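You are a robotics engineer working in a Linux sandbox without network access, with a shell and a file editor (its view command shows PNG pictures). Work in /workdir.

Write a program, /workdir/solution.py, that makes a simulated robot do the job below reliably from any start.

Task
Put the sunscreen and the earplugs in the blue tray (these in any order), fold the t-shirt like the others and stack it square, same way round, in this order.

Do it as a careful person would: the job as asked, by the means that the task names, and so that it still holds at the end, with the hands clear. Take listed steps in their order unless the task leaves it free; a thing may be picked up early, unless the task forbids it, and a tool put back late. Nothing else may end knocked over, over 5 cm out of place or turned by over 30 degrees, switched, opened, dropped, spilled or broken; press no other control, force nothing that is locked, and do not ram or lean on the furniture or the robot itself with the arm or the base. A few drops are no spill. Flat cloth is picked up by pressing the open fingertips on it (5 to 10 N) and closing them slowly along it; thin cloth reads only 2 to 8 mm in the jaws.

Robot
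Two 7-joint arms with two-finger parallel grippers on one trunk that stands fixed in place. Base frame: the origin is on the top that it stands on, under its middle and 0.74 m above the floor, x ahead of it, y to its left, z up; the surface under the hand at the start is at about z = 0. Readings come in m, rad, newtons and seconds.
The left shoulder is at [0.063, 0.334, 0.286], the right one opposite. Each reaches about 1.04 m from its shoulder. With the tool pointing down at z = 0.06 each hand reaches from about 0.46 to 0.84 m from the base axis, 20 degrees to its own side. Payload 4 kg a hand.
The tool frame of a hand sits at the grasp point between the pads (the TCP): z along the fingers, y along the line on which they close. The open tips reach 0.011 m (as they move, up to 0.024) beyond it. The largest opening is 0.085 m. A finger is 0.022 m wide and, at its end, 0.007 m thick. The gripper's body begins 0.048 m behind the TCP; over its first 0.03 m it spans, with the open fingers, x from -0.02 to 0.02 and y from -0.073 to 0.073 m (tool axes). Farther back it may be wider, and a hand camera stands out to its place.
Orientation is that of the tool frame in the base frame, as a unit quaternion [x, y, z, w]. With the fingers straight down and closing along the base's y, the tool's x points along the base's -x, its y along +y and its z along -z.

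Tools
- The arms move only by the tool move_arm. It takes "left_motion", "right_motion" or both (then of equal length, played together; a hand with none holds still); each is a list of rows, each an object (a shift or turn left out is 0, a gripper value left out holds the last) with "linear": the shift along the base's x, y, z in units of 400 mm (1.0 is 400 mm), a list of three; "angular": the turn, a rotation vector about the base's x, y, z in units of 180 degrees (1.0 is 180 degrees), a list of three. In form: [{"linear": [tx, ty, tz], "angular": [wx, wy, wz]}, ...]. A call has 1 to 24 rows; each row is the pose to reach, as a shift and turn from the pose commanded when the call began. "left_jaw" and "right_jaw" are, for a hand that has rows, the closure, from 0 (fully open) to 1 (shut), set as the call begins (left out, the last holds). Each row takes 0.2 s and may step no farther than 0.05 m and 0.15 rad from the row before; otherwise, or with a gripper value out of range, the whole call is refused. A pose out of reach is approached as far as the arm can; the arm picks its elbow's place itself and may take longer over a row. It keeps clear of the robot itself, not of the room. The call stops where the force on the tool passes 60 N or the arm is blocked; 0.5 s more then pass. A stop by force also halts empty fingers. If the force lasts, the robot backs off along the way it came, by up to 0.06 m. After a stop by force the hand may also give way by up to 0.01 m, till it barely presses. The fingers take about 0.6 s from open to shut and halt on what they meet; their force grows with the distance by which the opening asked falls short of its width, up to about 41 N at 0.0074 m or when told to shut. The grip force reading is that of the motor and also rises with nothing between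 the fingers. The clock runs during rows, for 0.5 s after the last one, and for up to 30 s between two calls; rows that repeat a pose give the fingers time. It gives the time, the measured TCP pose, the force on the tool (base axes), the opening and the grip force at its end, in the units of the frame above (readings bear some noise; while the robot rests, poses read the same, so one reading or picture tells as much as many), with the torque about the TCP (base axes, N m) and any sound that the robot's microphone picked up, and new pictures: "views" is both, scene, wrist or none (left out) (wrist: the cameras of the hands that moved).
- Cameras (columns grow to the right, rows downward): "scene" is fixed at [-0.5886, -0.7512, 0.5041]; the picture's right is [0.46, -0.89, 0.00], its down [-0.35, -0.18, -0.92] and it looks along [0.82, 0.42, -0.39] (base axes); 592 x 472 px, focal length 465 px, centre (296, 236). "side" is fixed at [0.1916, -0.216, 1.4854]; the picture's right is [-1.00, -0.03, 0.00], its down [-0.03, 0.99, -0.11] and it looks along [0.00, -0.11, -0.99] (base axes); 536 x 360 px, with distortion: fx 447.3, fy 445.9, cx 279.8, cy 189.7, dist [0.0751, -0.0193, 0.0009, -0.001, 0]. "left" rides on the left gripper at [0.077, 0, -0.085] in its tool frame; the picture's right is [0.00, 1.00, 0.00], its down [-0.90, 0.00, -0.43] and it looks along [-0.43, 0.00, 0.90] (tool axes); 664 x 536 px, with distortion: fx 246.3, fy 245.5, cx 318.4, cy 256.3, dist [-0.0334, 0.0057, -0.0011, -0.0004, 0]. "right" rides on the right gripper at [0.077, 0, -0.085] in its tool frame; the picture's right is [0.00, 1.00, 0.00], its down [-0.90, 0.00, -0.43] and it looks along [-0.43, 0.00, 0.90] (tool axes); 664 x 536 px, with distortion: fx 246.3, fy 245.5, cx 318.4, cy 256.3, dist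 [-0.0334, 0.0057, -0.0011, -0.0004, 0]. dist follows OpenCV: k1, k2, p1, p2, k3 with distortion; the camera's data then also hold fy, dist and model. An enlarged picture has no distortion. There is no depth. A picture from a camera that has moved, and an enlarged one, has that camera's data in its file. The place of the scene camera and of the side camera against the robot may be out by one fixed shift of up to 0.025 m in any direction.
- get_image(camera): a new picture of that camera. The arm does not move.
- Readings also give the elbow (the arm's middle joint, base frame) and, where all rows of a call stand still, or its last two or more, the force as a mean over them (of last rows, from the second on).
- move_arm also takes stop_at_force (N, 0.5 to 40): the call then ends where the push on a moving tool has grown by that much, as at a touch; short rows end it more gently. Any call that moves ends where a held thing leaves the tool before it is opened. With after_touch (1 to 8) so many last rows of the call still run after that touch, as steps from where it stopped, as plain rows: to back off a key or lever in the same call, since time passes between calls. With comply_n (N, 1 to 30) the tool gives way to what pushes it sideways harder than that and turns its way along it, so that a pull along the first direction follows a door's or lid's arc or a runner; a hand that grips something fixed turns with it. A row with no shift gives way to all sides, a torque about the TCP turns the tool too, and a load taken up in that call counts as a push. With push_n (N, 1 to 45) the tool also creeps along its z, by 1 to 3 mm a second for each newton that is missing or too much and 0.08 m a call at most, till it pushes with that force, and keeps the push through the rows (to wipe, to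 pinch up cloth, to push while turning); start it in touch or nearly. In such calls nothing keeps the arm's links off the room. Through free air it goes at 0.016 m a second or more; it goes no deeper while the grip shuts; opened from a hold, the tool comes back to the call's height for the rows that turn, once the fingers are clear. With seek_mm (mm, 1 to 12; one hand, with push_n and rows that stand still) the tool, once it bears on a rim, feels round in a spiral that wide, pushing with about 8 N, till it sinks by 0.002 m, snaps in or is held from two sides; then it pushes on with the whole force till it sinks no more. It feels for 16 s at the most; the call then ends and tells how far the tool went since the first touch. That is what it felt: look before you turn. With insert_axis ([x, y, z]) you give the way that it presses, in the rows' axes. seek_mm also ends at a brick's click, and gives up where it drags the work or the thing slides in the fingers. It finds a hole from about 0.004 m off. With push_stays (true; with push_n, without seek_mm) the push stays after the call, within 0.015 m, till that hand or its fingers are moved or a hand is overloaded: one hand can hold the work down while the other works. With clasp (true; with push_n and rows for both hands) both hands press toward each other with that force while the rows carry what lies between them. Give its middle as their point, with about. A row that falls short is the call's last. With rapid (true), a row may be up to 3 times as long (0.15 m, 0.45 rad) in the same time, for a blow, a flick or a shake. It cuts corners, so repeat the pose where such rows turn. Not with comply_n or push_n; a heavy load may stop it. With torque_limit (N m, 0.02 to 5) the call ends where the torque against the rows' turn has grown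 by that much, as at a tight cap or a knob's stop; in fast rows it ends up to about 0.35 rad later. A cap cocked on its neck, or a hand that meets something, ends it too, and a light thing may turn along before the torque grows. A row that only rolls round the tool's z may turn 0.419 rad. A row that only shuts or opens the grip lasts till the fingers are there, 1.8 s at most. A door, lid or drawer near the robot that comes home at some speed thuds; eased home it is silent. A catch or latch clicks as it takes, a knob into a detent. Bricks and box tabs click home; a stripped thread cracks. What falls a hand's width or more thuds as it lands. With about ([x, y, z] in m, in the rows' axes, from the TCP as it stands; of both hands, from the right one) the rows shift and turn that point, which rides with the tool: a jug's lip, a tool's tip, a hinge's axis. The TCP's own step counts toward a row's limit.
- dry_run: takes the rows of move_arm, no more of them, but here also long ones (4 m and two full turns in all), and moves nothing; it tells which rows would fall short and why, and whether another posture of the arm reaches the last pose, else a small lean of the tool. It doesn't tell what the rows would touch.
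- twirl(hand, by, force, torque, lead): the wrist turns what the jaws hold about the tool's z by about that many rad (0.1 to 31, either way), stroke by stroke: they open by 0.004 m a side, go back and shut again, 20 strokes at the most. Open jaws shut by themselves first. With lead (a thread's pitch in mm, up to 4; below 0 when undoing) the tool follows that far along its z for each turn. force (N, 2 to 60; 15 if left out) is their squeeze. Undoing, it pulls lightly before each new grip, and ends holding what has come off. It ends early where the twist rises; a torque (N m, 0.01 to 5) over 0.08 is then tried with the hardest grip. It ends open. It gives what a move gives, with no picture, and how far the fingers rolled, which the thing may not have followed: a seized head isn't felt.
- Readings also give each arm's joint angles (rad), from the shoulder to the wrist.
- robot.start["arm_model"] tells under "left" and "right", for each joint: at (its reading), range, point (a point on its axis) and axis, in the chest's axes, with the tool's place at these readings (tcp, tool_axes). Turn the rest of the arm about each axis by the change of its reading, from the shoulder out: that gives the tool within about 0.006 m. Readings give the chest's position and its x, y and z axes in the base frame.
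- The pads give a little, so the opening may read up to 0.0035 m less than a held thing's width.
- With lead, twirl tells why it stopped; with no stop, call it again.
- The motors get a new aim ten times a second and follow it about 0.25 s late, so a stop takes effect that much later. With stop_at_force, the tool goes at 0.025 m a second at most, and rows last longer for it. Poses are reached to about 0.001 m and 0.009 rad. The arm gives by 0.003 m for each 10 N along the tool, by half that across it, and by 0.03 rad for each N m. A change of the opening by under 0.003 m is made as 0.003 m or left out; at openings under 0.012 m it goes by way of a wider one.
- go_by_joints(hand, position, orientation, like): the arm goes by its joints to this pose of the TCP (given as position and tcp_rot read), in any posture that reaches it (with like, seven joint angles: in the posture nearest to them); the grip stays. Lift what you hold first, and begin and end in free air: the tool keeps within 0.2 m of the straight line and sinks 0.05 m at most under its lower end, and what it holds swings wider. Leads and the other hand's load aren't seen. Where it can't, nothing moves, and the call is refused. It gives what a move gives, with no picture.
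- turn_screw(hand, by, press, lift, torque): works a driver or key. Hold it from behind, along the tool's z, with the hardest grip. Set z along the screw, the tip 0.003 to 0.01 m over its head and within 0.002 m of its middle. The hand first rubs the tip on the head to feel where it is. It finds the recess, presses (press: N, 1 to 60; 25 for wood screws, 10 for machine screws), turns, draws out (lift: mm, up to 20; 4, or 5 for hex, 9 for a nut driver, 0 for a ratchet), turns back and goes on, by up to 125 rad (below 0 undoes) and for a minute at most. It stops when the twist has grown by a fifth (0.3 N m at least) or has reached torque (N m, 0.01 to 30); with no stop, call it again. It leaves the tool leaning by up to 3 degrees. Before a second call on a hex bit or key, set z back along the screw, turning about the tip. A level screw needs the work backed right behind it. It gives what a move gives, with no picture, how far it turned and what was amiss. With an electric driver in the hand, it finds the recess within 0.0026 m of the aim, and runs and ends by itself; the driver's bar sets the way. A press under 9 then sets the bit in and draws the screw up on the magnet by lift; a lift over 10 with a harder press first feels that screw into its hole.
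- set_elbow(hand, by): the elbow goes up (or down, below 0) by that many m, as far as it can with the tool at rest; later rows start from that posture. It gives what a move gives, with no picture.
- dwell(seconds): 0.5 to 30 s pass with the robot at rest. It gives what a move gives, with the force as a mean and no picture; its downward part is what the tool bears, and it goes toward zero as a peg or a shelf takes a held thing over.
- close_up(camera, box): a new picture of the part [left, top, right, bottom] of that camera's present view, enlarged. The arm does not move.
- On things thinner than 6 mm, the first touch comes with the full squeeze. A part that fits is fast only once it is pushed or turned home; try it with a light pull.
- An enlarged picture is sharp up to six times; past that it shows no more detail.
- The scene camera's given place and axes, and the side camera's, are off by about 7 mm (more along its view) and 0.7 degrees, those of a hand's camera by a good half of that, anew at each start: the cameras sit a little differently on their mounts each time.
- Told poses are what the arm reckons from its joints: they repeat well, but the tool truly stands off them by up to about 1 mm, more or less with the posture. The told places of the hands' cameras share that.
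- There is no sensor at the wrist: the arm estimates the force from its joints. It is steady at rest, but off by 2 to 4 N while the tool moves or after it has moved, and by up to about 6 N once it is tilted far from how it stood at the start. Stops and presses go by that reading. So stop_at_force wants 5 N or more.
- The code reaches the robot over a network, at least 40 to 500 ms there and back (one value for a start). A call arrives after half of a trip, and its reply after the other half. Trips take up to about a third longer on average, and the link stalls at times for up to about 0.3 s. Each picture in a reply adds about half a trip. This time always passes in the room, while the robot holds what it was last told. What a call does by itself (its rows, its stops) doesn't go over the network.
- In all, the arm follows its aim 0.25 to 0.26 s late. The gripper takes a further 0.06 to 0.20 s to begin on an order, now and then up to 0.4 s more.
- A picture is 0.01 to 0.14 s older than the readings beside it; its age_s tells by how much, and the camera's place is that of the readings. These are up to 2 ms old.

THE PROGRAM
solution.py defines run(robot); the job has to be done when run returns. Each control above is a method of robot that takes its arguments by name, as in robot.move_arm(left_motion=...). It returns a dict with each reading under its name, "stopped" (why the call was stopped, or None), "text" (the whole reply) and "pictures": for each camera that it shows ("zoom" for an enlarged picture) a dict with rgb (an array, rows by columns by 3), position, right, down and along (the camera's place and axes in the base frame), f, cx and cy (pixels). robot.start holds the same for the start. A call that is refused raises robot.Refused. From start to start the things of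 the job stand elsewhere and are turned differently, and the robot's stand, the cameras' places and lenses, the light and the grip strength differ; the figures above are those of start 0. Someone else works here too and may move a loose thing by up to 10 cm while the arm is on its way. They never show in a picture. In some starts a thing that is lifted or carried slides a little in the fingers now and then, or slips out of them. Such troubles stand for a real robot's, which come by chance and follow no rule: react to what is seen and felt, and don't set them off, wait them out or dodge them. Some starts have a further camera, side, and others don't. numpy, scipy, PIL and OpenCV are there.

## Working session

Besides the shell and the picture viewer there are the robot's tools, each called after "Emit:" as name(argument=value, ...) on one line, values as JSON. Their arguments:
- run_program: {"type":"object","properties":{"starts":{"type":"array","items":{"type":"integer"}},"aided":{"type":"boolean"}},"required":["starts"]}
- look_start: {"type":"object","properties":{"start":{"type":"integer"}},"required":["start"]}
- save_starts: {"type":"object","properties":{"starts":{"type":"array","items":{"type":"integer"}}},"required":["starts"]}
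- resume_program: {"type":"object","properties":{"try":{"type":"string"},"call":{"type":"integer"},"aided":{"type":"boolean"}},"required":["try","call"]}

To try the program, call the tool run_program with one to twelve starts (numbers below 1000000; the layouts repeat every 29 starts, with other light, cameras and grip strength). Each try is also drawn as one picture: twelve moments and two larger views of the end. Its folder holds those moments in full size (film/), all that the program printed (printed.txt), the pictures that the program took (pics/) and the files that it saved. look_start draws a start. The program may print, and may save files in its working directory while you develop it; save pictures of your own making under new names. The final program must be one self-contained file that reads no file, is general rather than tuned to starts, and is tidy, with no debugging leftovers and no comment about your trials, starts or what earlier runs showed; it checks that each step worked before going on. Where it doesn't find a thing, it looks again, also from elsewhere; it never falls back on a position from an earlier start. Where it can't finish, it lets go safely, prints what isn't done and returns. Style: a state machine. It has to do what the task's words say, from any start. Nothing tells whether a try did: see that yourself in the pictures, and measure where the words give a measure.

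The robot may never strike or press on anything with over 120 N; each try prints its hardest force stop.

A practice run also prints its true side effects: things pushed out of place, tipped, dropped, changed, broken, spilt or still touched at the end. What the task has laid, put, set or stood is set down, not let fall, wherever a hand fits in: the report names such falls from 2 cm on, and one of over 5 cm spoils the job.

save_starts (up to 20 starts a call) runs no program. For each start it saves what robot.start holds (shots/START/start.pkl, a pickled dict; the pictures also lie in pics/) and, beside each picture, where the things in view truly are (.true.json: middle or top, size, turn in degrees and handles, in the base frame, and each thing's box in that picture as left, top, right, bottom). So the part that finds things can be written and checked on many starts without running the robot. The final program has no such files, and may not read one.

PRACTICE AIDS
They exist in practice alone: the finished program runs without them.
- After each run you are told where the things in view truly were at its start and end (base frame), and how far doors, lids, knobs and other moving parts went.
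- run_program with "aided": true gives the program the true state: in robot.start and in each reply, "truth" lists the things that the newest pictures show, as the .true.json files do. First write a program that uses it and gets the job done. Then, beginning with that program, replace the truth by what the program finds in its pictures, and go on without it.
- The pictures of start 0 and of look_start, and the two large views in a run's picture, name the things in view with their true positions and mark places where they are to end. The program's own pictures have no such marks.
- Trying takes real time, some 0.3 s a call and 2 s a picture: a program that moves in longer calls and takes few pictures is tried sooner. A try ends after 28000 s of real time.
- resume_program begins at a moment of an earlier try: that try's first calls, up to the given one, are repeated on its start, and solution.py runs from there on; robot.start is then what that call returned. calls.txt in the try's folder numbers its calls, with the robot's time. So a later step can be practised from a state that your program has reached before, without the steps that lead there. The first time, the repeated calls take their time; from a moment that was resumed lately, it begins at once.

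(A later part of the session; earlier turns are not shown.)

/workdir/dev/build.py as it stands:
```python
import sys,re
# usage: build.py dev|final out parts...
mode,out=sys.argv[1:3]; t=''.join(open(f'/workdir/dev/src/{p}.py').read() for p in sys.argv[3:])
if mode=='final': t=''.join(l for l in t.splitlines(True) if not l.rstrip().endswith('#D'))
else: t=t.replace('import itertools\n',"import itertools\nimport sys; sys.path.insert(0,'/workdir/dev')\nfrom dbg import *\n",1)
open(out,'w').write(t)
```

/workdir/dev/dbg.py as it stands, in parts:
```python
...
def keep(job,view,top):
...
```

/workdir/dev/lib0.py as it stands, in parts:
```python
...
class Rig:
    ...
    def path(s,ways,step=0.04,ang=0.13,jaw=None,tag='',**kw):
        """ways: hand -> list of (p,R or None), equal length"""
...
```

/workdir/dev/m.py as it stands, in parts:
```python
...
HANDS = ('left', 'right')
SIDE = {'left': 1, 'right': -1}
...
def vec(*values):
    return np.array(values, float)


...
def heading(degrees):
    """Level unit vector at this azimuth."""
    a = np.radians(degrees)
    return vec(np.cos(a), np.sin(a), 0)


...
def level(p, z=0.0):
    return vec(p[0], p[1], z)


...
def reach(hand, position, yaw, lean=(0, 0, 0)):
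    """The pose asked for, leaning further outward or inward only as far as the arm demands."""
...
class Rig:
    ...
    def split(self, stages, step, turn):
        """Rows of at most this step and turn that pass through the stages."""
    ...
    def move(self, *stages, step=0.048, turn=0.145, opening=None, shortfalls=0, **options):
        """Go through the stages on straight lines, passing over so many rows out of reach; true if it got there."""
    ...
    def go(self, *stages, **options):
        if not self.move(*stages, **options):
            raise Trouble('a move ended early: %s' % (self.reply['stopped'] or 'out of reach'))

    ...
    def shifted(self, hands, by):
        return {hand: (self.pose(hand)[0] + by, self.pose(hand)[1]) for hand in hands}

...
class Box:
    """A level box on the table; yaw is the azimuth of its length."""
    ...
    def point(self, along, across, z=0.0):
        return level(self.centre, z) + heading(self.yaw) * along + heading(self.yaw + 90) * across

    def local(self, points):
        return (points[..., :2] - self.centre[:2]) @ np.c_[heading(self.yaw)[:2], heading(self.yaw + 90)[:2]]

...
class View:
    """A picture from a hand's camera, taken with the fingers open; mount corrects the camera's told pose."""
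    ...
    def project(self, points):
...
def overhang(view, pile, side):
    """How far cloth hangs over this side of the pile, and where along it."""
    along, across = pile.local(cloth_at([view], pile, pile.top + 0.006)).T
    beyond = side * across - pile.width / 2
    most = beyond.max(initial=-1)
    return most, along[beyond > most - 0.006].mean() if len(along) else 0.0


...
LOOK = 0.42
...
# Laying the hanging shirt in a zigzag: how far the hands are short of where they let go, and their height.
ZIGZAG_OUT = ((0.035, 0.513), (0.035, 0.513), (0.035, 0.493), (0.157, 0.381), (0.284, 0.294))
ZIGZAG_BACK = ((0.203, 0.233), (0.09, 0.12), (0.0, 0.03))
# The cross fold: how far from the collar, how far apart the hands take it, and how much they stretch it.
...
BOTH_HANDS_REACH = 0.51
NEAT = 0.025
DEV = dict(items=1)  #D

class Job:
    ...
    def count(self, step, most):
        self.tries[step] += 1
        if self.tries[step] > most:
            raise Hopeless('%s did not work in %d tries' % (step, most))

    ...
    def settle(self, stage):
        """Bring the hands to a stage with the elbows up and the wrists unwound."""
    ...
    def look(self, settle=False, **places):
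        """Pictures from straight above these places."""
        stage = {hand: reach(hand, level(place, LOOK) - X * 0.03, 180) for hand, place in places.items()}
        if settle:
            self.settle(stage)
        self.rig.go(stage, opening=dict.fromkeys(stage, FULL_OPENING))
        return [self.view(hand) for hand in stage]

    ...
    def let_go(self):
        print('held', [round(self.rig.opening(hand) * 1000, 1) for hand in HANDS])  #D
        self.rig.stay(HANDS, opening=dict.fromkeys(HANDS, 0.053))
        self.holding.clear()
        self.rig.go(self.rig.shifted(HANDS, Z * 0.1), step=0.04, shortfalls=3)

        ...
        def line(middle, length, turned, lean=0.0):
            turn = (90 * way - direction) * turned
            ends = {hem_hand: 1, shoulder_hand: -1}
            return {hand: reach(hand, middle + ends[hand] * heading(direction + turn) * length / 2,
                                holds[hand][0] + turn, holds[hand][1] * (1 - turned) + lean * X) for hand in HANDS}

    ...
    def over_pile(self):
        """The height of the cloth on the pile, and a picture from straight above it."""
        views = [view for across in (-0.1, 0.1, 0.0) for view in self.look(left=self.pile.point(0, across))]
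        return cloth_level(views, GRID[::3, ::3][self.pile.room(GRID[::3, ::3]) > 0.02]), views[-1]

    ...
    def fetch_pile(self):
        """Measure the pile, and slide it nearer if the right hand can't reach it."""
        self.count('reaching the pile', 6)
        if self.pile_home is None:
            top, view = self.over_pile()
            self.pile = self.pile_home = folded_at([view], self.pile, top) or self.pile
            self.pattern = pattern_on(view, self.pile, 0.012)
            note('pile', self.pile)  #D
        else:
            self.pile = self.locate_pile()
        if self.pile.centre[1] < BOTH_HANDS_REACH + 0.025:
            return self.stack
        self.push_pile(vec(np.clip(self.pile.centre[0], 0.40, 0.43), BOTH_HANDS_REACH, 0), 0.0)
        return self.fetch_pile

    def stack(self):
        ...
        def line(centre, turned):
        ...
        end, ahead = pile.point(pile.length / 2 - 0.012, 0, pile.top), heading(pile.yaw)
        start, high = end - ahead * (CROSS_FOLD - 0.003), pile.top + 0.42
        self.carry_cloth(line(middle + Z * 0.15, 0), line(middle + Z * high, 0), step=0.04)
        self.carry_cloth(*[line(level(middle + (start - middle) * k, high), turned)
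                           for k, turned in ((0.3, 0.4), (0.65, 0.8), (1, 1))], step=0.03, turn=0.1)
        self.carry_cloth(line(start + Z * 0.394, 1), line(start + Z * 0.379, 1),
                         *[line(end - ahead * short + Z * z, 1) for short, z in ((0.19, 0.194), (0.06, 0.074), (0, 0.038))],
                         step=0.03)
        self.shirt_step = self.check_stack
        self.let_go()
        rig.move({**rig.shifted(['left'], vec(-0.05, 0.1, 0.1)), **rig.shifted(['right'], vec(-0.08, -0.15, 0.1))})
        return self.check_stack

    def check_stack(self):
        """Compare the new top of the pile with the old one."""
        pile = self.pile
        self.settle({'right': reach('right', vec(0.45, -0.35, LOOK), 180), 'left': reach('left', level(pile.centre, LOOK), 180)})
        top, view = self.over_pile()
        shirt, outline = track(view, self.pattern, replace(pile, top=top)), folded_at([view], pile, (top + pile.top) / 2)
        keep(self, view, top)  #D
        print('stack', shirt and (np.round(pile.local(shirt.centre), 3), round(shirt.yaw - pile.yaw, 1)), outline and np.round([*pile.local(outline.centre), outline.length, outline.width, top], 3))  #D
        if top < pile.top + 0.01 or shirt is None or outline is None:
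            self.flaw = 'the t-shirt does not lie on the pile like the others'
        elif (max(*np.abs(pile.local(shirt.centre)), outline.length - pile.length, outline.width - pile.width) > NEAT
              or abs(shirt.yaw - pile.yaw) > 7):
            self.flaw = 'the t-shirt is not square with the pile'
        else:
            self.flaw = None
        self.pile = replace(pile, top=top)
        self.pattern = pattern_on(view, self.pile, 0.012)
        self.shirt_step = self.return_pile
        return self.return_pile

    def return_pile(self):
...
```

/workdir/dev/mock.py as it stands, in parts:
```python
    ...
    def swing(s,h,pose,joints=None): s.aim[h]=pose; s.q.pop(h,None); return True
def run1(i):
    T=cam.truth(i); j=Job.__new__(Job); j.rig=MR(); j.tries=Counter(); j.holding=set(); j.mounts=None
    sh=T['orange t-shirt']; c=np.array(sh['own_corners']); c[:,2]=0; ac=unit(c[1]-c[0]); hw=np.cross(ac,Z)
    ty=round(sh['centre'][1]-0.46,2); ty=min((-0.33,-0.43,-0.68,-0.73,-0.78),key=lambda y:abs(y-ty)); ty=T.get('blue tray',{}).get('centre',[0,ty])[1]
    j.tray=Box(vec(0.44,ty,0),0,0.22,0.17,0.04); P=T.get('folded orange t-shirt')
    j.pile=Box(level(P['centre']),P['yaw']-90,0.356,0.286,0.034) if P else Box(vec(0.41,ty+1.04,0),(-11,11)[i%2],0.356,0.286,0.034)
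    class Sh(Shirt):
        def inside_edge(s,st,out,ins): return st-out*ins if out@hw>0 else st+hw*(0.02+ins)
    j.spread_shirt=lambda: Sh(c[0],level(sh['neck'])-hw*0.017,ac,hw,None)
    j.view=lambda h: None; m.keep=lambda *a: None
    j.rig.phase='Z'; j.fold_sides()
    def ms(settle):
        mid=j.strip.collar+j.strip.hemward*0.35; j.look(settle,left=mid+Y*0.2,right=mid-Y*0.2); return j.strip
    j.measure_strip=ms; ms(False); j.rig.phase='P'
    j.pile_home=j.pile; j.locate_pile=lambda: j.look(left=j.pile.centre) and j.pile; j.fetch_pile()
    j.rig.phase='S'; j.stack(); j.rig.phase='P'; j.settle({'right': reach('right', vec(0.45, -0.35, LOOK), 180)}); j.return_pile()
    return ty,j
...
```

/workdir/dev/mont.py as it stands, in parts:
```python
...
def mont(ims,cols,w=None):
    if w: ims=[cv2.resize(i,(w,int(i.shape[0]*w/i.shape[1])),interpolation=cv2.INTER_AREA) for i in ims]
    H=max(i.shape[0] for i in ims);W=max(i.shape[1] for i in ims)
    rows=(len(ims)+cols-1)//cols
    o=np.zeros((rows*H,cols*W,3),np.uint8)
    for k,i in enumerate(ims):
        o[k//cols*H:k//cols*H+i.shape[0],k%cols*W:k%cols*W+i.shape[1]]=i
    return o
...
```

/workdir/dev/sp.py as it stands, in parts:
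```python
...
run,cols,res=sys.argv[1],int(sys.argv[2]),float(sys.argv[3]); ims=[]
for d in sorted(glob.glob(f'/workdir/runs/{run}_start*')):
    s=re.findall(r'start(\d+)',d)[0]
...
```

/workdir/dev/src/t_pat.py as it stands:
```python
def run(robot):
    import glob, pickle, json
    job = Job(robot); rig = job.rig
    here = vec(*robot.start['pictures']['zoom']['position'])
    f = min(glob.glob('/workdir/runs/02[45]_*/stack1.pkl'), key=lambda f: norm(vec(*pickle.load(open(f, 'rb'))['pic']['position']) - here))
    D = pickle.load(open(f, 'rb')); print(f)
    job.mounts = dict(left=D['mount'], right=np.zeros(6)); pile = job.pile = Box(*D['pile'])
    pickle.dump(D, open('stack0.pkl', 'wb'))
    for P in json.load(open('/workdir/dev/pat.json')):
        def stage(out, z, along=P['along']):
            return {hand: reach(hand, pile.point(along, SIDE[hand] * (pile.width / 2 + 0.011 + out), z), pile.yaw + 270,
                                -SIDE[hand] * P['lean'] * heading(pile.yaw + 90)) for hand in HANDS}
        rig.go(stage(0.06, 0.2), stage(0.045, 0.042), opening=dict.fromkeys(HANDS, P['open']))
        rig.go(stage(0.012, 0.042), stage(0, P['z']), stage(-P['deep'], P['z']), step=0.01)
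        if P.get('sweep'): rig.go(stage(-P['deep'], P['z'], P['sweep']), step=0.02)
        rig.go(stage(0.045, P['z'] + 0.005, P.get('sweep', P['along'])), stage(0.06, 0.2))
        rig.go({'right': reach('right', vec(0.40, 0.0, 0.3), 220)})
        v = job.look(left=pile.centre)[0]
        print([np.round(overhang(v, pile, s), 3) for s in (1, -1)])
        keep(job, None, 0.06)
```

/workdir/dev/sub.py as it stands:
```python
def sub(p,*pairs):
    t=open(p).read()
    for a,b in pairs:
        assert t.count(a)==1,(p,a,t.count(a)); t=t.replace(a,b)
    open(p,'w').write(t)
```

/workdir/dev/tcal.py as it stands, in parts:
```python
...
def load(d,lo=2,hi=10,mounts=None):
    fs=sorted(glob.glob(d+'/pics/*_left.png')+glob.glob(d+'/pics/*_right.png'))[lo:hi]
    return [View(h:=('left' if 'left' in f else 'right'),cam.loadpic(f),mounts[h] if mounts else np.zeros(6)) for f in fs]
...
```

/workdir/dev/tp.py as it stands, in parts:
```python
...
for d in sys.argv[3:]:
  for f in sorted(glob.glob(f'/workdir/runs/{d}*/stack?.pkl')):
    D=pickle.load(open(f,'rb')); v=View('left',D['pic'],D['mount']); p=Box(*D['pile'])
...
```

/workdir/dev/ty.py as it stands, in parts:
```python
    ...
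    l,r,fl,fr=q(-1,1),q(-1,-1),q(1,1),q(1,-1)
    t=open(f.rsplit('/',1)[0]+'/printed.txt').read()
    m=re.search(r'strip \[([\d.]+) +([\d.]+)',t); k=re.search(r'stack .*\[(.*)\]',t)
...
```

View /workdir/dev/o.png

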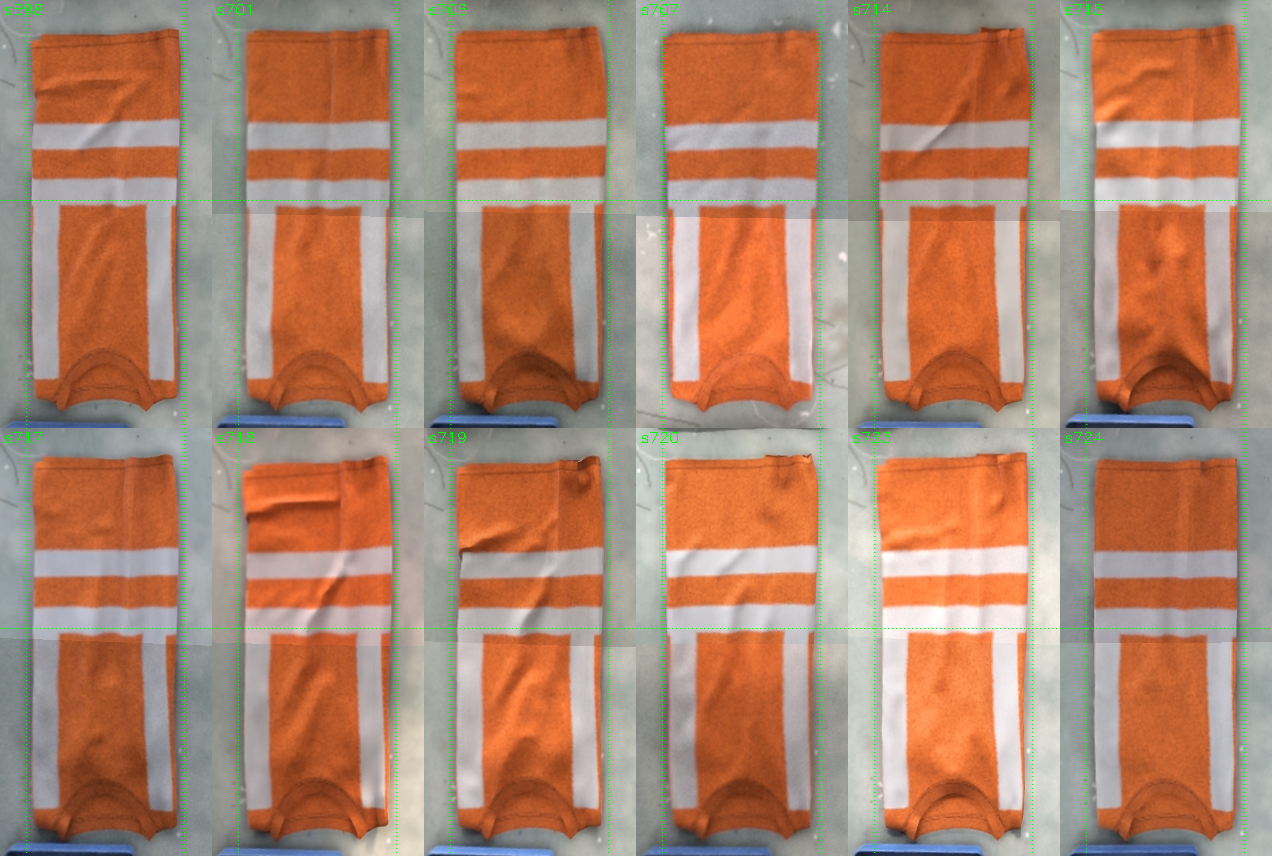

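```bash
cd /workdir/dev; python - <<'E'
from sub import sub
sub('src/d_job.py',
("""ZIGZAG_OUT = ((0.035, 0.513), (0.035, 0.513), (0.035, 0.493), (0.157, 0.381), (0.284, 0.294))
ZIGZAG_BACK = ((0.203, 0.233), (0.09, 0.12), (0.0, 0.03))""",
"""ZIGZAG_OUT = ((0.059, 0.513), (0.059, 0.513), (0.059, 0.493), (0.175, 0.387), (0.296, 0.306))
ZIGZAG_BACK = ((0.212, 0.242), (0.094, 0.124), (0.0, 0.03))"""),
("""NEAT = 0.025
""","""# Rounds of tucking: what overhang calls for it, and how far the fingers go in, since the cloth springs back.
TUCKS = ((0.006, 0.033), (0.011, 0.04))
NEAT = 0.025
"""),
("""        self.shirt_step = self.check_stack
        self.let_go()
        rig.move({**rig.shifted(['left'], vec(-0.05, 0.1, 0.1)), **rig.shifted(['right'], vec(-0.08, -0.15, 0.1))})
        return self.check_stack
""","""        self.shirt_step = self.tuck_sides
        self.let_go()
        rig.move({**rig.shifted(['left'], vec(-0.05, 0.1, 0.1)), **rig.shifted(['right'], vec(-0.08, -0.15, 0.1))})
        return self.tuck_sides

    def tuck_sides(self):
        \"\"\"Scoop up the edges that hang over the pile's sides and push them in, each with the hand on its side.\"\"\"
        rig, pile = self.rig, self.pile
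        self.shirt_step = self.check_stack
        aside = {'right': reach('right', vec(0.45, pile.centre[1] - 0.55, 0.35), 200)}
        self.settle({**aside, 'left': reach('left', level(pile.centre, LOOK), 180)})
        for allowed, depth in TUCKS:
            view = self.look(left=pile.centre)[0]
            edges = {hand: overhang(view, pile, SIDE[hand]) for hand in HANDS}
            print('edges', np.round(np.array(list(edges.values())).ravel() * 1000).astype(int))  #D
            spots = {hand: np.clip(along, -0.085, 0.11) for hand, (far, along) in edges.items() if allowed < far < 0.05}
            if not spots:
                break
            if depth == TUCKS[0][1]: keep(self, view, 0.06)  #D

            def stage(out, z):
                return {hand: reach(hand, pile.point(along, SIDE[hand] * (pile.width / 2 + 0.011 + out), z),
                                    pile.yaw + 270, -SIDE[hand] * 20 * heading(pile.yaw + 90))
                        for hand, along in spots.items()}

            rig.go(stage(0.075, 0.2), stage(0.06, 0.07), opening=dict.fromkeys(spots, 0.06))
            rig.go(stage(0.055, 0.042), stop_at_force=15)
            rig.go(stage(0.012, 0.042), stage(0, 0.063), stage(-depth, 0.063), step=0.01)
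            rig.go(stage(0.045, 0.068), stage(0.075, 0.2))
            rig.go(aside)
        return self.check_stack
"""),
("""        self.settle({'right': reach('right', vec(0.45, -0.35, LOOK), 180), 'left': reach('left', level(pile.centre, LOOK), 180)})
        top, view = self.over_pile()
""","""        top, view = self.over_pile()
        print('edges', np.round(np.array([overhang(view, pile, s) for s in (1, -1)]).ravel() * 1000).astype(int))  #D
"""))
sub('mock.py',("j.settle({'right': reach('right', vec(0.45, -0.35, LOOK), 180)}); j.return_pile()","j.rig.phase='T'; m.overhang=lambda *a:(0.02,AL); j.tuck_sides(); j.rig.phase='P'; j.return_pile()"),
("def run1(i):","AL=float(__import__('os').environ.get('AL',-0.1))\ndef run1(i):"))
E
python build.py dev m.py a_base b_see c_plan d_job; python mock.py "{}"; AL=0.1 python mock.py "{}" | grep "T:"
```

```text
0 -0.73 182/0 212/20 180/10 | S:lq6=2@33 S:rq4=6@28
1 -0.33 185/0 195/0 180/0 | S:lq6=7@35 S:arms=19@36 S:reach r=-1@35
2 -0.43 183/8 193/0 180/0 | S:lq6=7@35 S:arms=19@36 S:reach r=-1@35
3 -0.33 185/0 195/0 180/0 | S:lq6=7@35 S:arms=19@36 S:reach r=-1@35
4 -0.33 182/0 192/0 180/0 | S:lq6=7@35 S:arms=19@36 S:reach r=-1@35
5 -0.33 187/0 197/0 180/0 | S:lq6=7@35 S:arms=19@36 S:reach r=-1@35
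6 -0.43 183/10 193/0 180/0 | S:lq6=7@35 S:arms=19@36 S:reach r=-1@35
7 -0.68 185/0 195/20 180/4 | S:lq6=6@32 S:rq4=8@28 S:reach r=-1@36
8 -0.68 185/0 195/20 180/4 | S:lq6=7@33 S:rq4=7@28 S:arms=28@34
9 -0.73 185/0 223/20 180/8 | S:lq6=2@33 S:rq4=6@28
10 -0.33 183/0 193/0 180/0 | S:lq6=7@35 S:arms=19@36 S:reach r=-1@35
11 -0.73 185/0 191/20 180/6 | S:lq6=7@33 S:rq4=7@28 S:reach r=-1@36
12 -0.33 184/0 194/0 180/0 | S:lq6=7@35 S:arms=19@36 S:reach r=-1@35
13 -0.33 184/0 194/0 180/0 | S:lq6=7@35 S:arms=19@36 S:reach r=-1@35
14 -0.33 182/0 192/0 180/0 | S:lq6=7@35 S:arms=19@36 S:reach r=-1@35
15 -0.33 183/0 193/0 180/0 | S:lq6=7@35 S:arms=19@36 S:reach r=-1@35
16 -0.73 183/0 213/20 180/14 | S:lq6=0@33 S:rq4=5@28 T:lq4=7@47
17 -0.73 182/0 192/20 180/8 | S:lq6=7@32 S:rq4=6@28
18 -0.33 184/0 194/0 180/0 | S:lq6=7@35 S:arms=19@36 S:reach r=-1@35
19 -0.43 185/4 195/0 180/0 | P:lq6=7@18 S:lq6=7@35 S:arms=19@36 S:reach r=-1@35
20 -0.33 187/0 197/0 180/0 | S:lq6=7@35 S:arms=19@36 S:reach r=-1@35
21 -0.33 183/0 193/0 180/0 | S:lq6=7@35 S:arms=19@36 S:reach r=-1@35
22 -0.33 186/0 196/0 180/0 | S:lq6=7@35 S:arms=19@36 S:reach r=-1@35
23 -0.33 183/0 193/0 180/0 | S:lq6=7@35 S:arms=19@36 S:reach r=-1@35
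24 -0.33 184/0 194/0 180/0 | S:lq6=7@35 S:arms=19@36 S:reach r=-1@35
25 -0.78 185/0 223/20 180/30 | Z:lq6=7@17 S:lq6=-2@33 S:rq4=3@28 S:rq7=6@28 S:arms=28@28 S:wrap r=-1@28 T:lq4=3@41
26 -0.68 185/0 195/20 180/4 | S:lq6=7@33 S:rq4=7@28 S:arms=28@34
27 -0.33 186/0 196/0 180/0 | S:lq6=7@35 S:arms=19@36 S:reach r=-1@35
28 -0.33 182/0 192/0 180/0 | S:lq6=7@35 S:arms=19@36 S:reach r=-1@35
```

```bash
cd /workdir/dev; python build.py dev ../solution.py a_base b_see c_plan d_job
```

```text
(no output)
```

Emit:
run_program(starts=[725,726,727,731,732,733,734,738,741,744,747,750], aided=true)

```text
start 725: the program ran to its end; ended at 394 s after 201 calls; force stops 0; side effects: none; picture: runs/029_start725/film.png
truly, at the start (base frame, m): sunscreen middle [0.085, -0.174, 0.056], turned 50.0 degrees; blue tray top [0.44, -0.73, 0.004], turned 90.0 degrees; earplugs middle [0.081, -0.612, 0.023], turned 139.0 degrees; orange t-shirt middle [0.414, -0.278, 0.011], its own corners (two of the hem, then the upper outer ends) [[0.64, -0.563, 0.002], [0.62, -0.086, 0.001], [0.301, 0.089, 0.009], [0.329, -0.6, 0.001]], the middle of its top edge [0.217, -0.243, 0.002], 65% lying open; blue tray middle [0.44, -0.73, 0.02], turned 90.0 degrees
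truly, at the end (base frame, m): sunscreen middle [0.384, -0.755, 0.06], turned -114.0 degrees; blue tray top [0.44, -0.73, 0.004], turned 90.0 degrees; earplugs middle [0.495, -0.731, 0.027], turned -133.0 degrees; orange t-shirt middle [0.386, 0.305, 0.053], its own corners (two of the hem, then the upper outer ends) [[0.262, 0.241, 0.046], [0.294, 0.341, 0.048], [0.281, 0.319, 0.043], [0.281, 0.294, 0.059]], the middle of its top edge [0.206, 0.286, 0.041], 29% lying open; folded orange t-shirt middle [0.366, 0.308, 0.029], turned 92.0 degrees; folded orange t-shirt middle [0.371, 0.314, 0.01], turned 90.0 degrees; blue tray middle [0.44, -0.73, 0.02], turned 90.0 degrees; padlock middle [0.08, -0.47, 0.008], turned -93.0 degrees
missed earplugs False 0.0848
pinch left 8.9 3.6
pinch right 5.4 3.6
held [3.2, 3.6]
strip [0.687 0.276]
pinch left 9.4 7.7
pinch right 8.4 8.3
held [7.7, 8.0]
edges [  11 -123   15  -70]
edges [  0  28   6 -37]
edges [  0  24   6 -39]
stack (array([ 0.   , -0.006]), np.float64(2.0)) [-0.002 -0.002  0.371  0.286  0.062]
Done.

start 726: the program ran to its end; ended at 357 s after 189 calls; force stops 0; side effects: none; picture: runs/029_start726/film.png
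truly, at the start (base frame, m): sunscreen middle [0.103, 0.07, 0.056], turned 37.0 degrees; blue tray top [0.44, -0.33, 0.004], turned 90.0 degrees; earplugs middle [0.172, -0.163, 0.023], turned 22.0 degrees; orange t-shirt middle [0.417, 0.148, 0.011], its own corners (two of the hem, then the upper outer ends) [[0.656, -0.126, 0.002], [0.614, 0.35, 0.002], [0.287, 0.51, 0.009], [0.347, -0.178, 0.001]], the middle of its top edge [0.218, 0.174, 0.002], 66% lying open; blue tray middle [0.44, -0.33, 0.02], turned 90.0 degrees
truly, at the end (base frame, m): sunscreen middle [0.384, -0.353, 0.06], turned -37.0 degrees; blue tray top [0.44, -0.33, 0.004], turned 90.0 degrees; earplugs middle [0.493, -0.327, 0.027], turned -43.0 degrees; orange t-shirt middle [0.464, 0.705, 0.054], its own corners (two of the hem, then the upper outer ends) [[0.351, 0.664, 0.042], [0.369, 0.778, 0.043], [0.375, 0.738, 0.04], [0.368, 0.706, 0.044]], the middle of its top edge [0.271, 0.705, 0.041], 30% lying open; blue tray middle [0.44, -0.33, 0.02], turned 90.0 degrees
pinch right 6.0 7.6
pinch left 6.7 4.0
held [3.6, 3.6]
strip [0.69  0.274]
pinch right 8.0 6.7
pinch left 8.5 8.0
held [8.0, 6.3]
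edges [  8 -33   5 -98]
edges [   6  100    5 -104]
edges [  5  84   5 -95]
stack (array([-0.008,  0.002]), np.float64(1.5)) [-0.012 -0.     0.364  0.289  0.06 ]
Done.

start 727: the program ran to its end; ended at 383 s after 190 calls; force stops 0; side effects: none; picture: runs/029_start727/film.png
truly, at the start (base frame, m): sunscreen middle [0.059, -0.099, 0.056], turned 32.0 degrees; blue tray top [0.44, -0.43, 0.004], turned 90.0 degrees; earplugs middle [0.18, -0.278, 0.023], turned 151.0 degrees; orange t-shirt middle [0.434, 0.035, 0.011], its own corners (two of the hem, then the upper outer ends) [[0.665, -0.246, 0.002], [0.637, 0.231, 0.001], [0.315, 0.401, 0.009], [0.354, -0.288, 0.001]], the middle of its top edge [0.236, 0.067, 0.002], 65% lying open; blue tray middle [0.44, -0.43, 0.02], turned 90.0 degrees
truly, at the end (base frame, m): sunscreen middle [0.383, -0.456, 0.06], turned -73.0 degrees; blue tray top [0.44, -0.43, 0.004], turned 90.0 degrees; earplugs middle [0.495, -0.43, 0.027], turned 120.0 degrees; orange t-shirt middle [0.499, 0.633, 0.054], its own corners (two of the hem, then the upper outer ends) [[0.393, 0.585, 0.048], [0.384, 0.687, 0.044], [0.4, 0.64, 0.04], [0.417, 0.612, 0.059]], the middle of its top edge [0.313, 0.599, 0.052], 29% lying open; blue tray middle [0.44, -0.43, 0.02], turned 90.0 degrees; folded orange t-shirt middle [0.473, 0.628, 0.029], turned 96.0 degrees
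pinch right 6.5 4.0
pinch left 5.3 5.9
held [3.7, 4.0]
strip [0.695 0.278]
pinch right 8.4 8.1
pinch left 8.8 7.7
held [7.7, 7.7]
edges [  6 -44  11 -87]
edges [ 1 35  1 -1]
edges [ 1 25  2  7]
stack (array([ 0.004, -0.004]), np.float64(1.0)) [ 0.001 -0.001  0.37   0.283  0.064]
Done.

start 731: the program ran to its end; ended at 468 s after 227 calls; force stops 0; side effects: none; picture: runs/029_start731/film.png
truly, at the start (base frame, m): sunscreen middle [0.088, 0.222, 0.056], turned -18.0 degrees; blue tray top [0.44, -0.43, 0.004], turned 90.0 degrees; earplugs middle [0.112, -0.066, 0.023], turned 114.0 degrees; orange t-shirt middle [0.441, 0.028, 0.011], its own corners (two of the hem, then the upper outer ends) [[0.672, -0.252, 0.002], [0.643, 0.225, 0.001], [0.321, 0.394, 0.009], [0.362, -0.295, 0.001]], the middle of its top edge [0.243, 0.06, 0.002], 65% lying open; blue tray middle [0.44, -0.43, 0.02], turned 90.0 degrees
truly, at the end (base frame, m): sunscreen middle [0.413, -0.431, 0.025], turned 171.0 degrees; blue tray top [0.44, -0.43, 0.004], turned 90.0 degrees; earplugs middle [0.497, -0.43, 0.027], turned 115.0 degrees; orange t-shirt middle [0.403, 0.622, 0.053], its own corners (two of the hem, then the upper outer ends) [[0.267, 0.563, 0.044], [0.287, 0.689, 0.043], [0.291, 0.644, 0.053], [0.293, 0.594, 0.052]], the middle of its top edge [0.22, 0.611, 0.041], 29% lying open; blue tray middle [0.44, -0.43, 0.02], turned 90.0 degrees; folded orange t-shirt middle [0.374, 0.616, 0.029], turned 91.0 degrees; folded orange t-shirt middle [0.379, 0.62, 0.01], turned 89.0 degrees
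Trouble: a move ended early: stopped in row 5 (right hand): the held thing left the tool; the commanded pose is now the measured one.
pinch right 7.9 6.0
pinch left 5.1 3.9
held [3.6, 3.3]
strip [0.693 0.272]
pinch right 8.0 7.5
pinch left 8.0 6.9
held [7.2, 8.1]
edges [ 24 -57   9 -68]
edges [ 13 -28   2 -42]
edges [  5  31   2 -40]
stack (array([0.01 , 0.002]), np.float64(-1.5)) [0.007 0.002 0.36  0.287 0.066]
Done.

start 732: the program ran to its end; ended at 407 s after 206 calls; force stops 0; side effects: none; picture: runs/029_start732/film.png
truly, at the start (base frame, m): sunscreen middle [0.125, -0.085, 0.056], turned 172.0 degrees; blue tray top [0.44, -0.68, 0.004], turned 90.0 degrees; earplugs middle [0.071, -0.534, 0.023], turned 156.0 degrees; orange t-shirt middle [0.417, -0.202, 0.011], its own corners (two of the hem, then the upper outer ends) [[0.656, -0.476, 0.002], [0.614, 0.0, 0.002], [0.287, 0.16, 0.009], [0.347, -0.528, 0.001]], the middle of its top edge [0.218, -0.176, 0.002], 66% lying open
truly, at the end (base frame, m): sunscreen middle [0.385, -0.705, 0.06], turned 52.0 degrees; blue tray top [0.44, -0.68, 0.004], turned 90.0 degrees; earplugs middle [0.494, -0.68, 0.028], turned -117.0 degrees; orange t-shirt middle [0.402, 0.37, 0.054], its own corners (two of the hem, then the upper outer ends) [[0.293, 0.29, 0.044], [0.302, 0.388, 0.049], [0.298, 0.357, 0.059], [0.313, 0.343, 0.054]], the middle of its top edge [0.224, 0.322, 0.041], 28% lying open; folded orange t-shirt middle [0.379, 0.366, 0.029], turned 100.0 degrees; folded orange t-shirt middle [0.382, 0.372, 0.01], turned 97.0 degrees; blue tray middle [0.44, -0.68, 0.02], turned 90.0 degrees; padlock middle [0.08, -0.42, 0.008], turned -93.0 degrees
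Trouble: a move ended early: stopped in row 8 (right hand): the held thing left the tool; the commanded pose is now the measured one.
pinch left 9.2 4.3
pinch right 5.0 3.5
held [3.9, 3.5]
strip [0.691 0.273]
pinch left 8.7 8.2
pinch right 8.0 8.6
held [8.2, 8.2]
edges [  11 -107    8  -81]
edges [  0   8   0 -13]
edges [ -1   9   0 -10]
stack (array([ 0.   , -0.004]), np.float64(3.0)) [-0.003 -0.001  0.37   0.281  0.062]
Done.

start 733: the program ran to its end; ended at 402 s after 177 calls; force stops 0; side effects: none; picture: runs/029_start733/film.png
truly, at the start (base frame, m): sunscreen middle [0.04, -0.235, 0.056], turned -150.0 degrees; blue tray top [0.39, -0.68, 0.004], turned 90.0 degrees; earplugs middle [0.057, -0.75, 0.023], turned -5.0 degrees; orange t-shirt middle [0.367, -0.202, 0.011], its own corners (two of the hem, then the upper outer ends) [[0.606, -0.476, 0.002], [0.564, 0.0, 0.002], [0.237, 0.16, 0.009], [0.297, -0.528, 0.001]], the middle of its top edge [0.168, -0.176, 0.002], 66% lying open; blue tray middle [0.39, -0.68, 0.02], turned 90.0 degrees
truly, at the end (base frame, m): sunscreen middle [0.336, -0.705, 0.06], turned 135.0 degrees; blue tray top [0.39, -0.68, 0.004], turned 90.0 degrees; earplugs middle [0.445, -0.681, 0.027], turned 70.0 degrees; orange t-shirt middle [0.417, 0.383, 0.052], its own corners (two of the hem, then the upper outer ends) [[0.306, 0.313, 0.055], [0.321, 0.431, 0.048], [0.312, 0.403, 0.049], [0.305, 0.366, 0.057]], the middle of its top edge [0.227, 0.389, 0.041], 30% lying open; folded orange t-shirt middle [0.393, 0.384, 0.029], turned 87.0 degrees; blue tray middle [0.39, -0.68, 0.02], turned 90.0 degrees; folded orange t-shirt middle [0.399, 0.389, 0.01], turned 84.0 degrees; padlock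 middle [0.03, -0.42, 0.008], turned -93.0 degrees
pinch left 6.6 5.1
pinch right 5.0 3.6
held [4.8, 3.6]
strip [0.689 0.278]
pinch left 9.5 8.1
pinch right 8.1 12.9
held [7.5, 10.5]
edges [  9 -67  20 -77]
edges [  3  27   9 -42]
edges [  3  14  10 -42]
stack (array([-0.004,  0.002]), np.float64(2.5)) [-0.007 -0.003  0.368  0.296  0.062]
Done.

start 734: the program ran to its end; ended at 350 s after 178 calls; force stops 0; side effects: none; picture: runs/029_start734/film.png
truly, at the start (base frame, m): sunscreen middle [0.12, -0.036, 0.056], turned 177.0 degrees; blue tray top [0.44, -0.73, 0.004], turned 90.0 degrees; earplugs middle [0.13, -0.666, 0.023], turned -28.0 degrees; orange t-shirt middle [0.413, -0.283, 0.011], its own corners (two of the hem, then the upper outer ends) [[0.652, -0.558, 0.002], [0.61, -0.082, 0.001], [0.284, 0.079, 0.009], [0.342, -0.609, 0.001]], the middle of its top edge [0.214, -0.257, 0.002], 65% lying open; padlock middle [0.08, -0.47, 0.008], turned -93.0 degrees
truly, at the end (base frame, m): sunscreen middle [0.384, -0.758, 0.06], turned 57.0 degrees; blue tray top [0.44, -0.73, 0.004], turned 90.0 degrees; earplugs middle [0.494, -0.733, 0.027], turned 32.0 degrees; orange t-shirt middle [0.394, 0.318, 0.054], its own corners (two of the hem, then the upper outer ends) [[0.276, 0.247, 0.043], [0.293, 0.347, 0.051], [0.305, 0.319, 0.042], [0.285, 0.315, 0.065]], the middle of its top edge [0.207, 0.306, 0.043], 30% lying open; folded orange t-shirt middle [0.372, 0.324, 0.029], turned 94.0 degrees; folded orange t-shirt middle [0.377, 0.33, 0.01], turned 91.0 degrees; blue tray middle [0.44, -0.73, 0.02], turned 90.0 degrees; padlock middle [0.08, -0.47, 0.008], turned -93.0 degrees
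pinch left 7.1 2.9
pinch right 5.9 4.0
held [2.9, 4.0]
strip [0.695 0.27 ]
pinch left 8.0 6.8
pinch right 8.5 6.8
held [6.4, 6.4]
edges [ -4 -14  17 -72]
edges [ -3 -16   6 -25]
edges [ -2 -31   6 -26]
stack (array([-0.004, -0.008]), np.float64(0.5)) [-0.005 -0.005  0.368  0.284  0.062]
Done.

start 738: the program ran to its end; ended at 389 s after 189 calls; force stops 0; side effects: none; picture: runs/029_start738/film.png
truly, at the start (base frame, m): sunscreen middle [0.097, 0.027, 0.056], turned 166.0 degrees; blue tray top [0.44, -0.33, 0.004], turned 90.0 degrees; earplugs middle [0.071, -0.159, 0.023], turned -175.0 degrees; orange t-shirt middle [0.433, 0.145, 0.011], its own corners (two of the hem, then the upper outer ends) [[0.667, -0.133, 0.002], [0.634, 0.343, 0.001], [0.31, 0.51, 0.009], [0.357, -0.179, 0.001]], the middle of its top edge [0.235, 0.175, 0.002], 66% lying open; blue tray middle [0.44, -0.33, 0.02], turned 90.0 degrees; padlock middle [0.08, -0.07, 0.008], turned -93.0 degrees
truly, at the end (base frame, m): sunscreen middle [0.385, -0.35, 0.06], turned 91.0 degrees; blue tray top [0.44, -0.33, 0.004], turned 90.0 degrees; earplugs middle [0.495, -0.326, 0.027], turned 125.0 degrees; orange t-shirt middle [0.482, 0.74, 0.055], its own corners (two of the hem, then the upper outer ends) [[0.386, 0.687, 0.045], [0.377, 0.787, 0.048], [0.376, 0.742, 0.043], [0.377, 0.718, 0.058]], the middle of its top edge [0.295, 0.7, 0.041], 29% lying open; blue tray middle [0.44, -0.33, 0.02], turned 90.0 degrees
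pinch right 6.7 5.6
pinch left 6.2 4.4
held [4.0, 3.6]
strip [0.69  0.272]
pinch right 8.0 7.2
pinch left 8.0 6.4
held [6.4, 6.8]
edges [  9 -58  -5 -57]
edges [  5  36  -4 -62]
edges [  5  32  -5 -61]
stack (array([ 0.002, -0.004]), np.float64(1.5)) [-0.007  0.005  0.359  0.282  0.068]
Done.

start 741: the program ran to its end; ended at 341 s after 182 calls; force stops 0; side effects: none; picture: runs/029_start741/film.png
truly, at the start (base frame, m): sunscreen middle [0.126, -0.22, 0.056], turned -130.0 degrees; blue tray top [0.44, -0.73, 0.004], turned 90.0 degrees; earplugs middle [0.128, -0.658, 0.023], turned 103.0 degrees; orange t-shirt middle [0.412, -0.274, 0.011], its own corners (two of the hem, then the upper outer ends) [[0.643, -0.555, 0.002], [0.615, -0.079, 0.002], [0.293, 0.092, 0.009], [0.332, -0.597, 0.001]], the middle of its top edge [0.214, -0.242, 0.002], 65% lying open; padlock middle [0.08, -0.47, 0.008], turned -93.0 degrees
truly, at the end (base frame, m): sunscreen middle [0.384, -0.754, 0.06], turned 170.0 degrees; blue tray top [0.44, -0.73, 0.004], turned 90.0 degrees; earplugs middle [0.494, -0.73, 0.027], turned 163.0 degrees; orange t-shirt middle [0.363, 0.299, 0.057], its own corners (two of the hem, then the upper outer ends) [[0.263, 0.206, 0.05], [0.291, 0.33, 0.055], [0.273, 0.309, 0.053], [0.215, 0.207, 0.051]], the middle of its top edge [0.183, 0.332, 0.043], 28% lying open; folded orange t-shirt middle [0.358, 0.296, 0.029], turned 93.0 degrees; folded orange t-shirt middle [0.363, 0.302, 0.01], turned 90.0 degrees; blue tray middle [0.44, -0.73, 0.02], turned 90.0 degrees; padlock middle [0.08, -0.47, 0.008], turned -93.0 degrees
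pinch left 6.6 3.2
pinch right 5.5 4.8
held [3.2, 4.4]
strip [0.687 0.274]
pinch left 10.0 6.4
pinch right 8.2 3.2
held [6.4, 3.2]
edges [   7   17   37 -124]
edges [   1   60   21 -126]
edges [  1  66   2 -25]
stack (array([-0.002, -0.008]), np.float64(2.0)) [-0.009 -0.001  0.358  0.28   0.072]
Done.

start 744: the program ran to its end; ended at 506 s after 217 calls; force stops 0; side effects: none; picture: runs/029_start744/film.png
truly, at the start (base frame, m): sunscreen middle [0.114, 0.041, 0.056], turned 114.0 degrees; blue tray top [0.44, -0.43, 0.004], turned 90.0 degrees; earplugs middle [-0.006, -0.23, 0.023], turned -112.0 degrees; orange t-shirt middle [0.413, 0.034, 0.011], its own corners (two of the hem, then the upper outer ends) [[0.65, -0.242, 0.002], [0.612, 0.234, 0.001], [0.286, 0.397, 0.009], [0.34, -0.291, 0.001]], the middle of its top edge [0.215, 0.062, 0.002], 65% lying open; blue tray middle [0.44, -0.43, 0.02], turned 90.0 degrees
truly, at the end (base frame, m): sunscreen middle [0.387, -0.46, 0.06], turned 22.0 degrees; blue tray top [0.44, -0.43, 0.004], turned 90.0 degrees; earplugs middle [0.493, -0.435, 0.027], turned 113.0 degrees; orange t-shirt middle [0.461, 0.596, 0.054], its own corners (two of the hem, then the upper outer ends) [[0.302, 0.513, 0.048], [0.355, 0.663, 0.045], [0.358, 0.611, 0.056], [0.361, 0.588, 0.063]], the middle of its top edge [0.278, 0.59, 0.041], 29% lying open; blue tray middle [0.44, -0.43, 0.02], turned 90.0 degrees; folded orange t-shirt middle [0.439, 0.594, 0.029], turned 87.0 degrees; folded orange t-shirt middle [0.442, 0.594, 0.01], turned 85.0 degrees
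pinch right 6.0 6.0
pinch left 5.0 5.3
held [3.2, 3.7]
strip [0.696 0.272]
pinch right 8.0 5.5
pinch left 8.6 8.0
held [7.1, 4.8]
edges [  7 -38  17 -88]
edges [  3  54  10 -90]
edges [  2  51   9 -90]
stack (array([ 0.008, -0.004]), np.float64(1.5)) [ 0.002 -0.001  0.361  0.291  0.068]
Done.

start 747: the program ran to its end; ended at 370 s after 189 calls; force stops 0; side effects: none; picture: runs/029_start747/film.png
truly, at the start (base frame, m): sunscreen middle [0.168, 0.048, 0.056], turned 58.0 degrees; blue tray top [0.44, -0.33, 0.004], turned 90.0 degrees; earplugs middle [0.092, -0.216, 0.023], turned 7.0 degrees; orange t-shirt middle [0.384, 0.135, 0.011], its own corners (two of the hem, then the upper outer ends) [[0.628, -0.135, 0.002], [0.577, 0.34, 0.001], [0.248, 0.494, 0.009], [0.32, -0.192, 0.001]], the middle of its top edge [0.185, 0.157, 0.002], 65% lying open; blue tray middle [0.44, -0.33, 0.02], turned 90.0 degrees
truly, at the end (base frame, m): sunscreen middle [0.384, -0.354, 0.06], turned -18.0 degrees; blue tray top [0.44, -0.33, 0.004], turned 90.0 degrees; earplugs middle [0.495, -0.329, 0.027], turned -68.0 degrees; orange t-shirt middle [0.415, 0.724, 0.055], its own corners (two of the hem, then the upper outer ends) [[0.303, 0.664, 0.043], [0.321, 0.74, 0.054], [0.31, 0.709, 0.044], [0.312, 0.669, 0.059]], the middle of its top edge [0.228, 0.69, 0.045], 29% lying open; blue tray middle [0.44, -0.33, 0.02], turned 90.0 degrees
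pinch right 6.0 3.7
pinch left 5.4 4.7
held [5.3, 3.7]
strip [0.691 0.282]
pinch right 8.0 6.8
pinch left 8.0 6.8
held [6.8, 6.5]
edges [   7  -84   14 -107]
edges [   3   54    9 -118]
edges [   4   49    6 -112]
stack (array([ 0.002, -0.002]), np.float64(1.5)) [-0.003  0.001  0.366  0.289  0.064]
Done.

start 750: the program ran to its end; ended at 360 s after 169 calls; force stops 0; side effects: none; picture: runs/029_start750/film.png
truly, at the start (base frame, m): sunscreen middle [0.072, -0.633, 0.056], turned -28.0 degrees; blue tray top [0.39, -0.78, 0.004], turned 90.0 degrees; earplugs middle [0.072, -0.723, 0.023], turned 24.0 degrees; orange t-shirt middle [0.375, -0.318, 0.011], its own corners (two of the hem, then the upper outer ends) [[0.613, -0.593, 0.002], [0.573, -0.117, 0.001], [0.246, 0.044, 0.009], [0.304, -0.644, 0.001]], the middle of its top edge [0.177, -0.292, 0.002], 65% lying open; blue tray middle [0.39, -0.78, 0.02], turned 90.0 degrees
truly, at the end (base frame, m): sunscreen middle [0.337, -0.805, 0.06], turned 2.0 degrees; blue tray top [0.39, -0.78, 0.004], turned 90.0 degrees; earplugs middle [0.445, -0.783, 0.027], turned 100.0 degrees; orange t-shirt middle [0.368, 0.242, 0.056], its own corners (two of the hem, then the upper outer ends) [[0.284, 0.2, 0.041], [0.254, 0.278, 0.048], [0.279, 0.245, 0.05], [0.277, 0.242, 0.068]], the middle of its top edge [0.183, 0.21, 0.044], 26% lying open; folded orange t-shirt middle [0.339, 0.236, 0.029], turned 95.0 degrees; folded orange t-shirt middle [0.343, 0.242, 0.01], turned 92.0 degrees; blue tray middle [0.39, -0.78, 0.02], turned 90.0 degrees; padlock middle [0.03, -0.52, 0.008], turned -93.0 degrees
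pinch left 6.7 3.0
pinch right 6.0 3.4
held [3.0, 3.4]
strip [0.688 0.276]
pinch left 11.3 6.5
pinch right 8.0 7.6
held [6.1, 7.2]
edges [ -3 -40  -3 -51]
edges [ -3 -49  -3 -50]
stack (array([ 0.003, -0.008]), np.float64(5.0)) [-0.001  0.001  0.369  0.278  0.06 ]
Done.
```

```bash
cd /workdir/dev; cat > tq.py <<'E'
import sys,glob,pickle,re,os; sys.path.insert(0,'/workdir/dev')
import m; from m import *; from mont import mont
# usage: tq.py run cols res : the stack after tucking, with true corners in the top pile shirt's frame
run,cols,res=sys.argv[1],int(sys.argv[2]),float(sys.argv[3]); ims=[]
for d in sorted(glob.glob(f'/workdir/runs/{run}_start*')):
    t=open(d+'/printed.txt').read(); f=d+('/stack2.pkl' if t.count('edges')>2 else '/stack1.pkl')
    if os.environ.get('LAST'): f=sorted(glob.glob(d+'/stack?.pkl'))[-1]
    if not os.path.exists(f): continue
    D=pickle.load(open(f,'rb')); v=View('left',D['pic'],D['mount']); p=Box(*D['pile'])
    a=np.arange(0.235,-0.235,-res); b=np.arange(0.19,-0.19,-res)
    im=cv2.remap(v.rgb[:,:,::-1].copy(),v.project(p.point(a[:,None,None],b[None,:,None],0.05)),None,cv2.INTER_LINEAR)
    px=lambda al,ac:(int((0.19-ac)/res),int((0.235-al)/res))
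    for sa in (1,-1):
        for sb in (1,-1):
            c=px(sa*p.length/2,sb*p.width/2)
            cv2.line(im,c,px(sa*(p.length/2-0.03),sb*p.width/2),(0,255,0),1); cv2.line(im,c,px(sa*p.length/2,sb*(p.width/2-0.03)),(0,255,0),1)
    cv2.putText(im,d.split('start')[-1],(4,14),0,0.5,(0,255,0),1); ims.append(im)
    T=D['truth']; T=T.get('things',T) if isinstance(T,dict) else T
    if not T: continue
    s=[t for t in T if t['name']=='orange t-shirt'][0]; P=[t for t in T if t['name'].startswith('folded') and t['centre'][2]>0.02]
    if P: p=Box(vec(*P[0]['centre']),P[0]['yaw']-90,0.372,0.286,0)
    C=np.array(s['corners']); C=np.round(np.c_[p.local(C),C[:,2]]*1000).astype(int); q=lambda sx,sy:C[np.argmax(C[:,0]*sx+C[:,1]*sy)].tolist()
    print(d[-3:],'shL',q(-1,1),'shR',q(-1,-1),'fL',q(1,1),'fR',q(1,-1),'top',s['top_z'],'neck',np.round(p.local(vec(*s['neck']))*1000),'' if P else 'est')
cv2.imwrite('/workdir/dev/o.png',mont(ims,cols))
E
python tq.py 029 4 0.0012
```

```text
725 shL [-148, 142, 51] shR [-147, -132, 62] fL [183, 131, 53] fR [170, -152, 54] top 0.081 neck [-161.  -16.] 
726 shL [-151, 147, 41] shR [-157, -139, 48] fL [179, 147, 61] fR [183, -118, 60] top 0.087 neck [-167.  -18.] 
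727 shL [-148, 144, 39] shR [-148, -126, 57] fL [182, 138, 51] fR [176, -128, 58] top 0.091 neck [-162.  -17.] 
731 shL [-120, 150, 41] shR [-148, -125, 57] fL [197, 130, 63] fR [184, -126, 58] top 0.081 neck [-154.   -0.] 
732 shL [-155, 138, 51] shR [-149, -137, 48] fL [184, 132, 56] fR [178, -135, 61] top 0.085 neck [-160.  -16.] 
733 shL [-160, 139, 53] shR [-148, -145, 49] fL [181, 151, 50] fR [182, -134, 61] top 0.081 neck [-166.   -4.] 
734 shL [-153, 140, 41] shR [-161, -133, 50] fL [188, 123, 50] fR [177, -140, 54] top 0.081 neck [-166.   -6.] 
738 shL [-149, 144, 49] shR [-155, -127, 50] fL [180, 134, 67] fR [174, -126, 54] top 0.084 neck [-167.  -13.] 
741 shL [-158, 132, 57] shR [-136, -133, 46] fL [184, 142, 51] fR [159, -105, 58] top 0.088 neck [-173.   45.] 
744 shL [-149, 143, 40] shR [-139, -148, 45] fL [185, 132, 64] fR [167, -128, 55] top 0.082 neck [-159.  -12.] 
747 shL [-152, 145, 43] shR [-148, -145, 53] fL [178, 138, 63] fR [162, -129, 59] top 0.082 neck [-166.  -18.] 
750 shL [-160, 116, 39] shR [-147, -105, 42] fL [178, 130, 58] fR [176, -138, 58] top 0.091 neck [-158.  -12.] 
```

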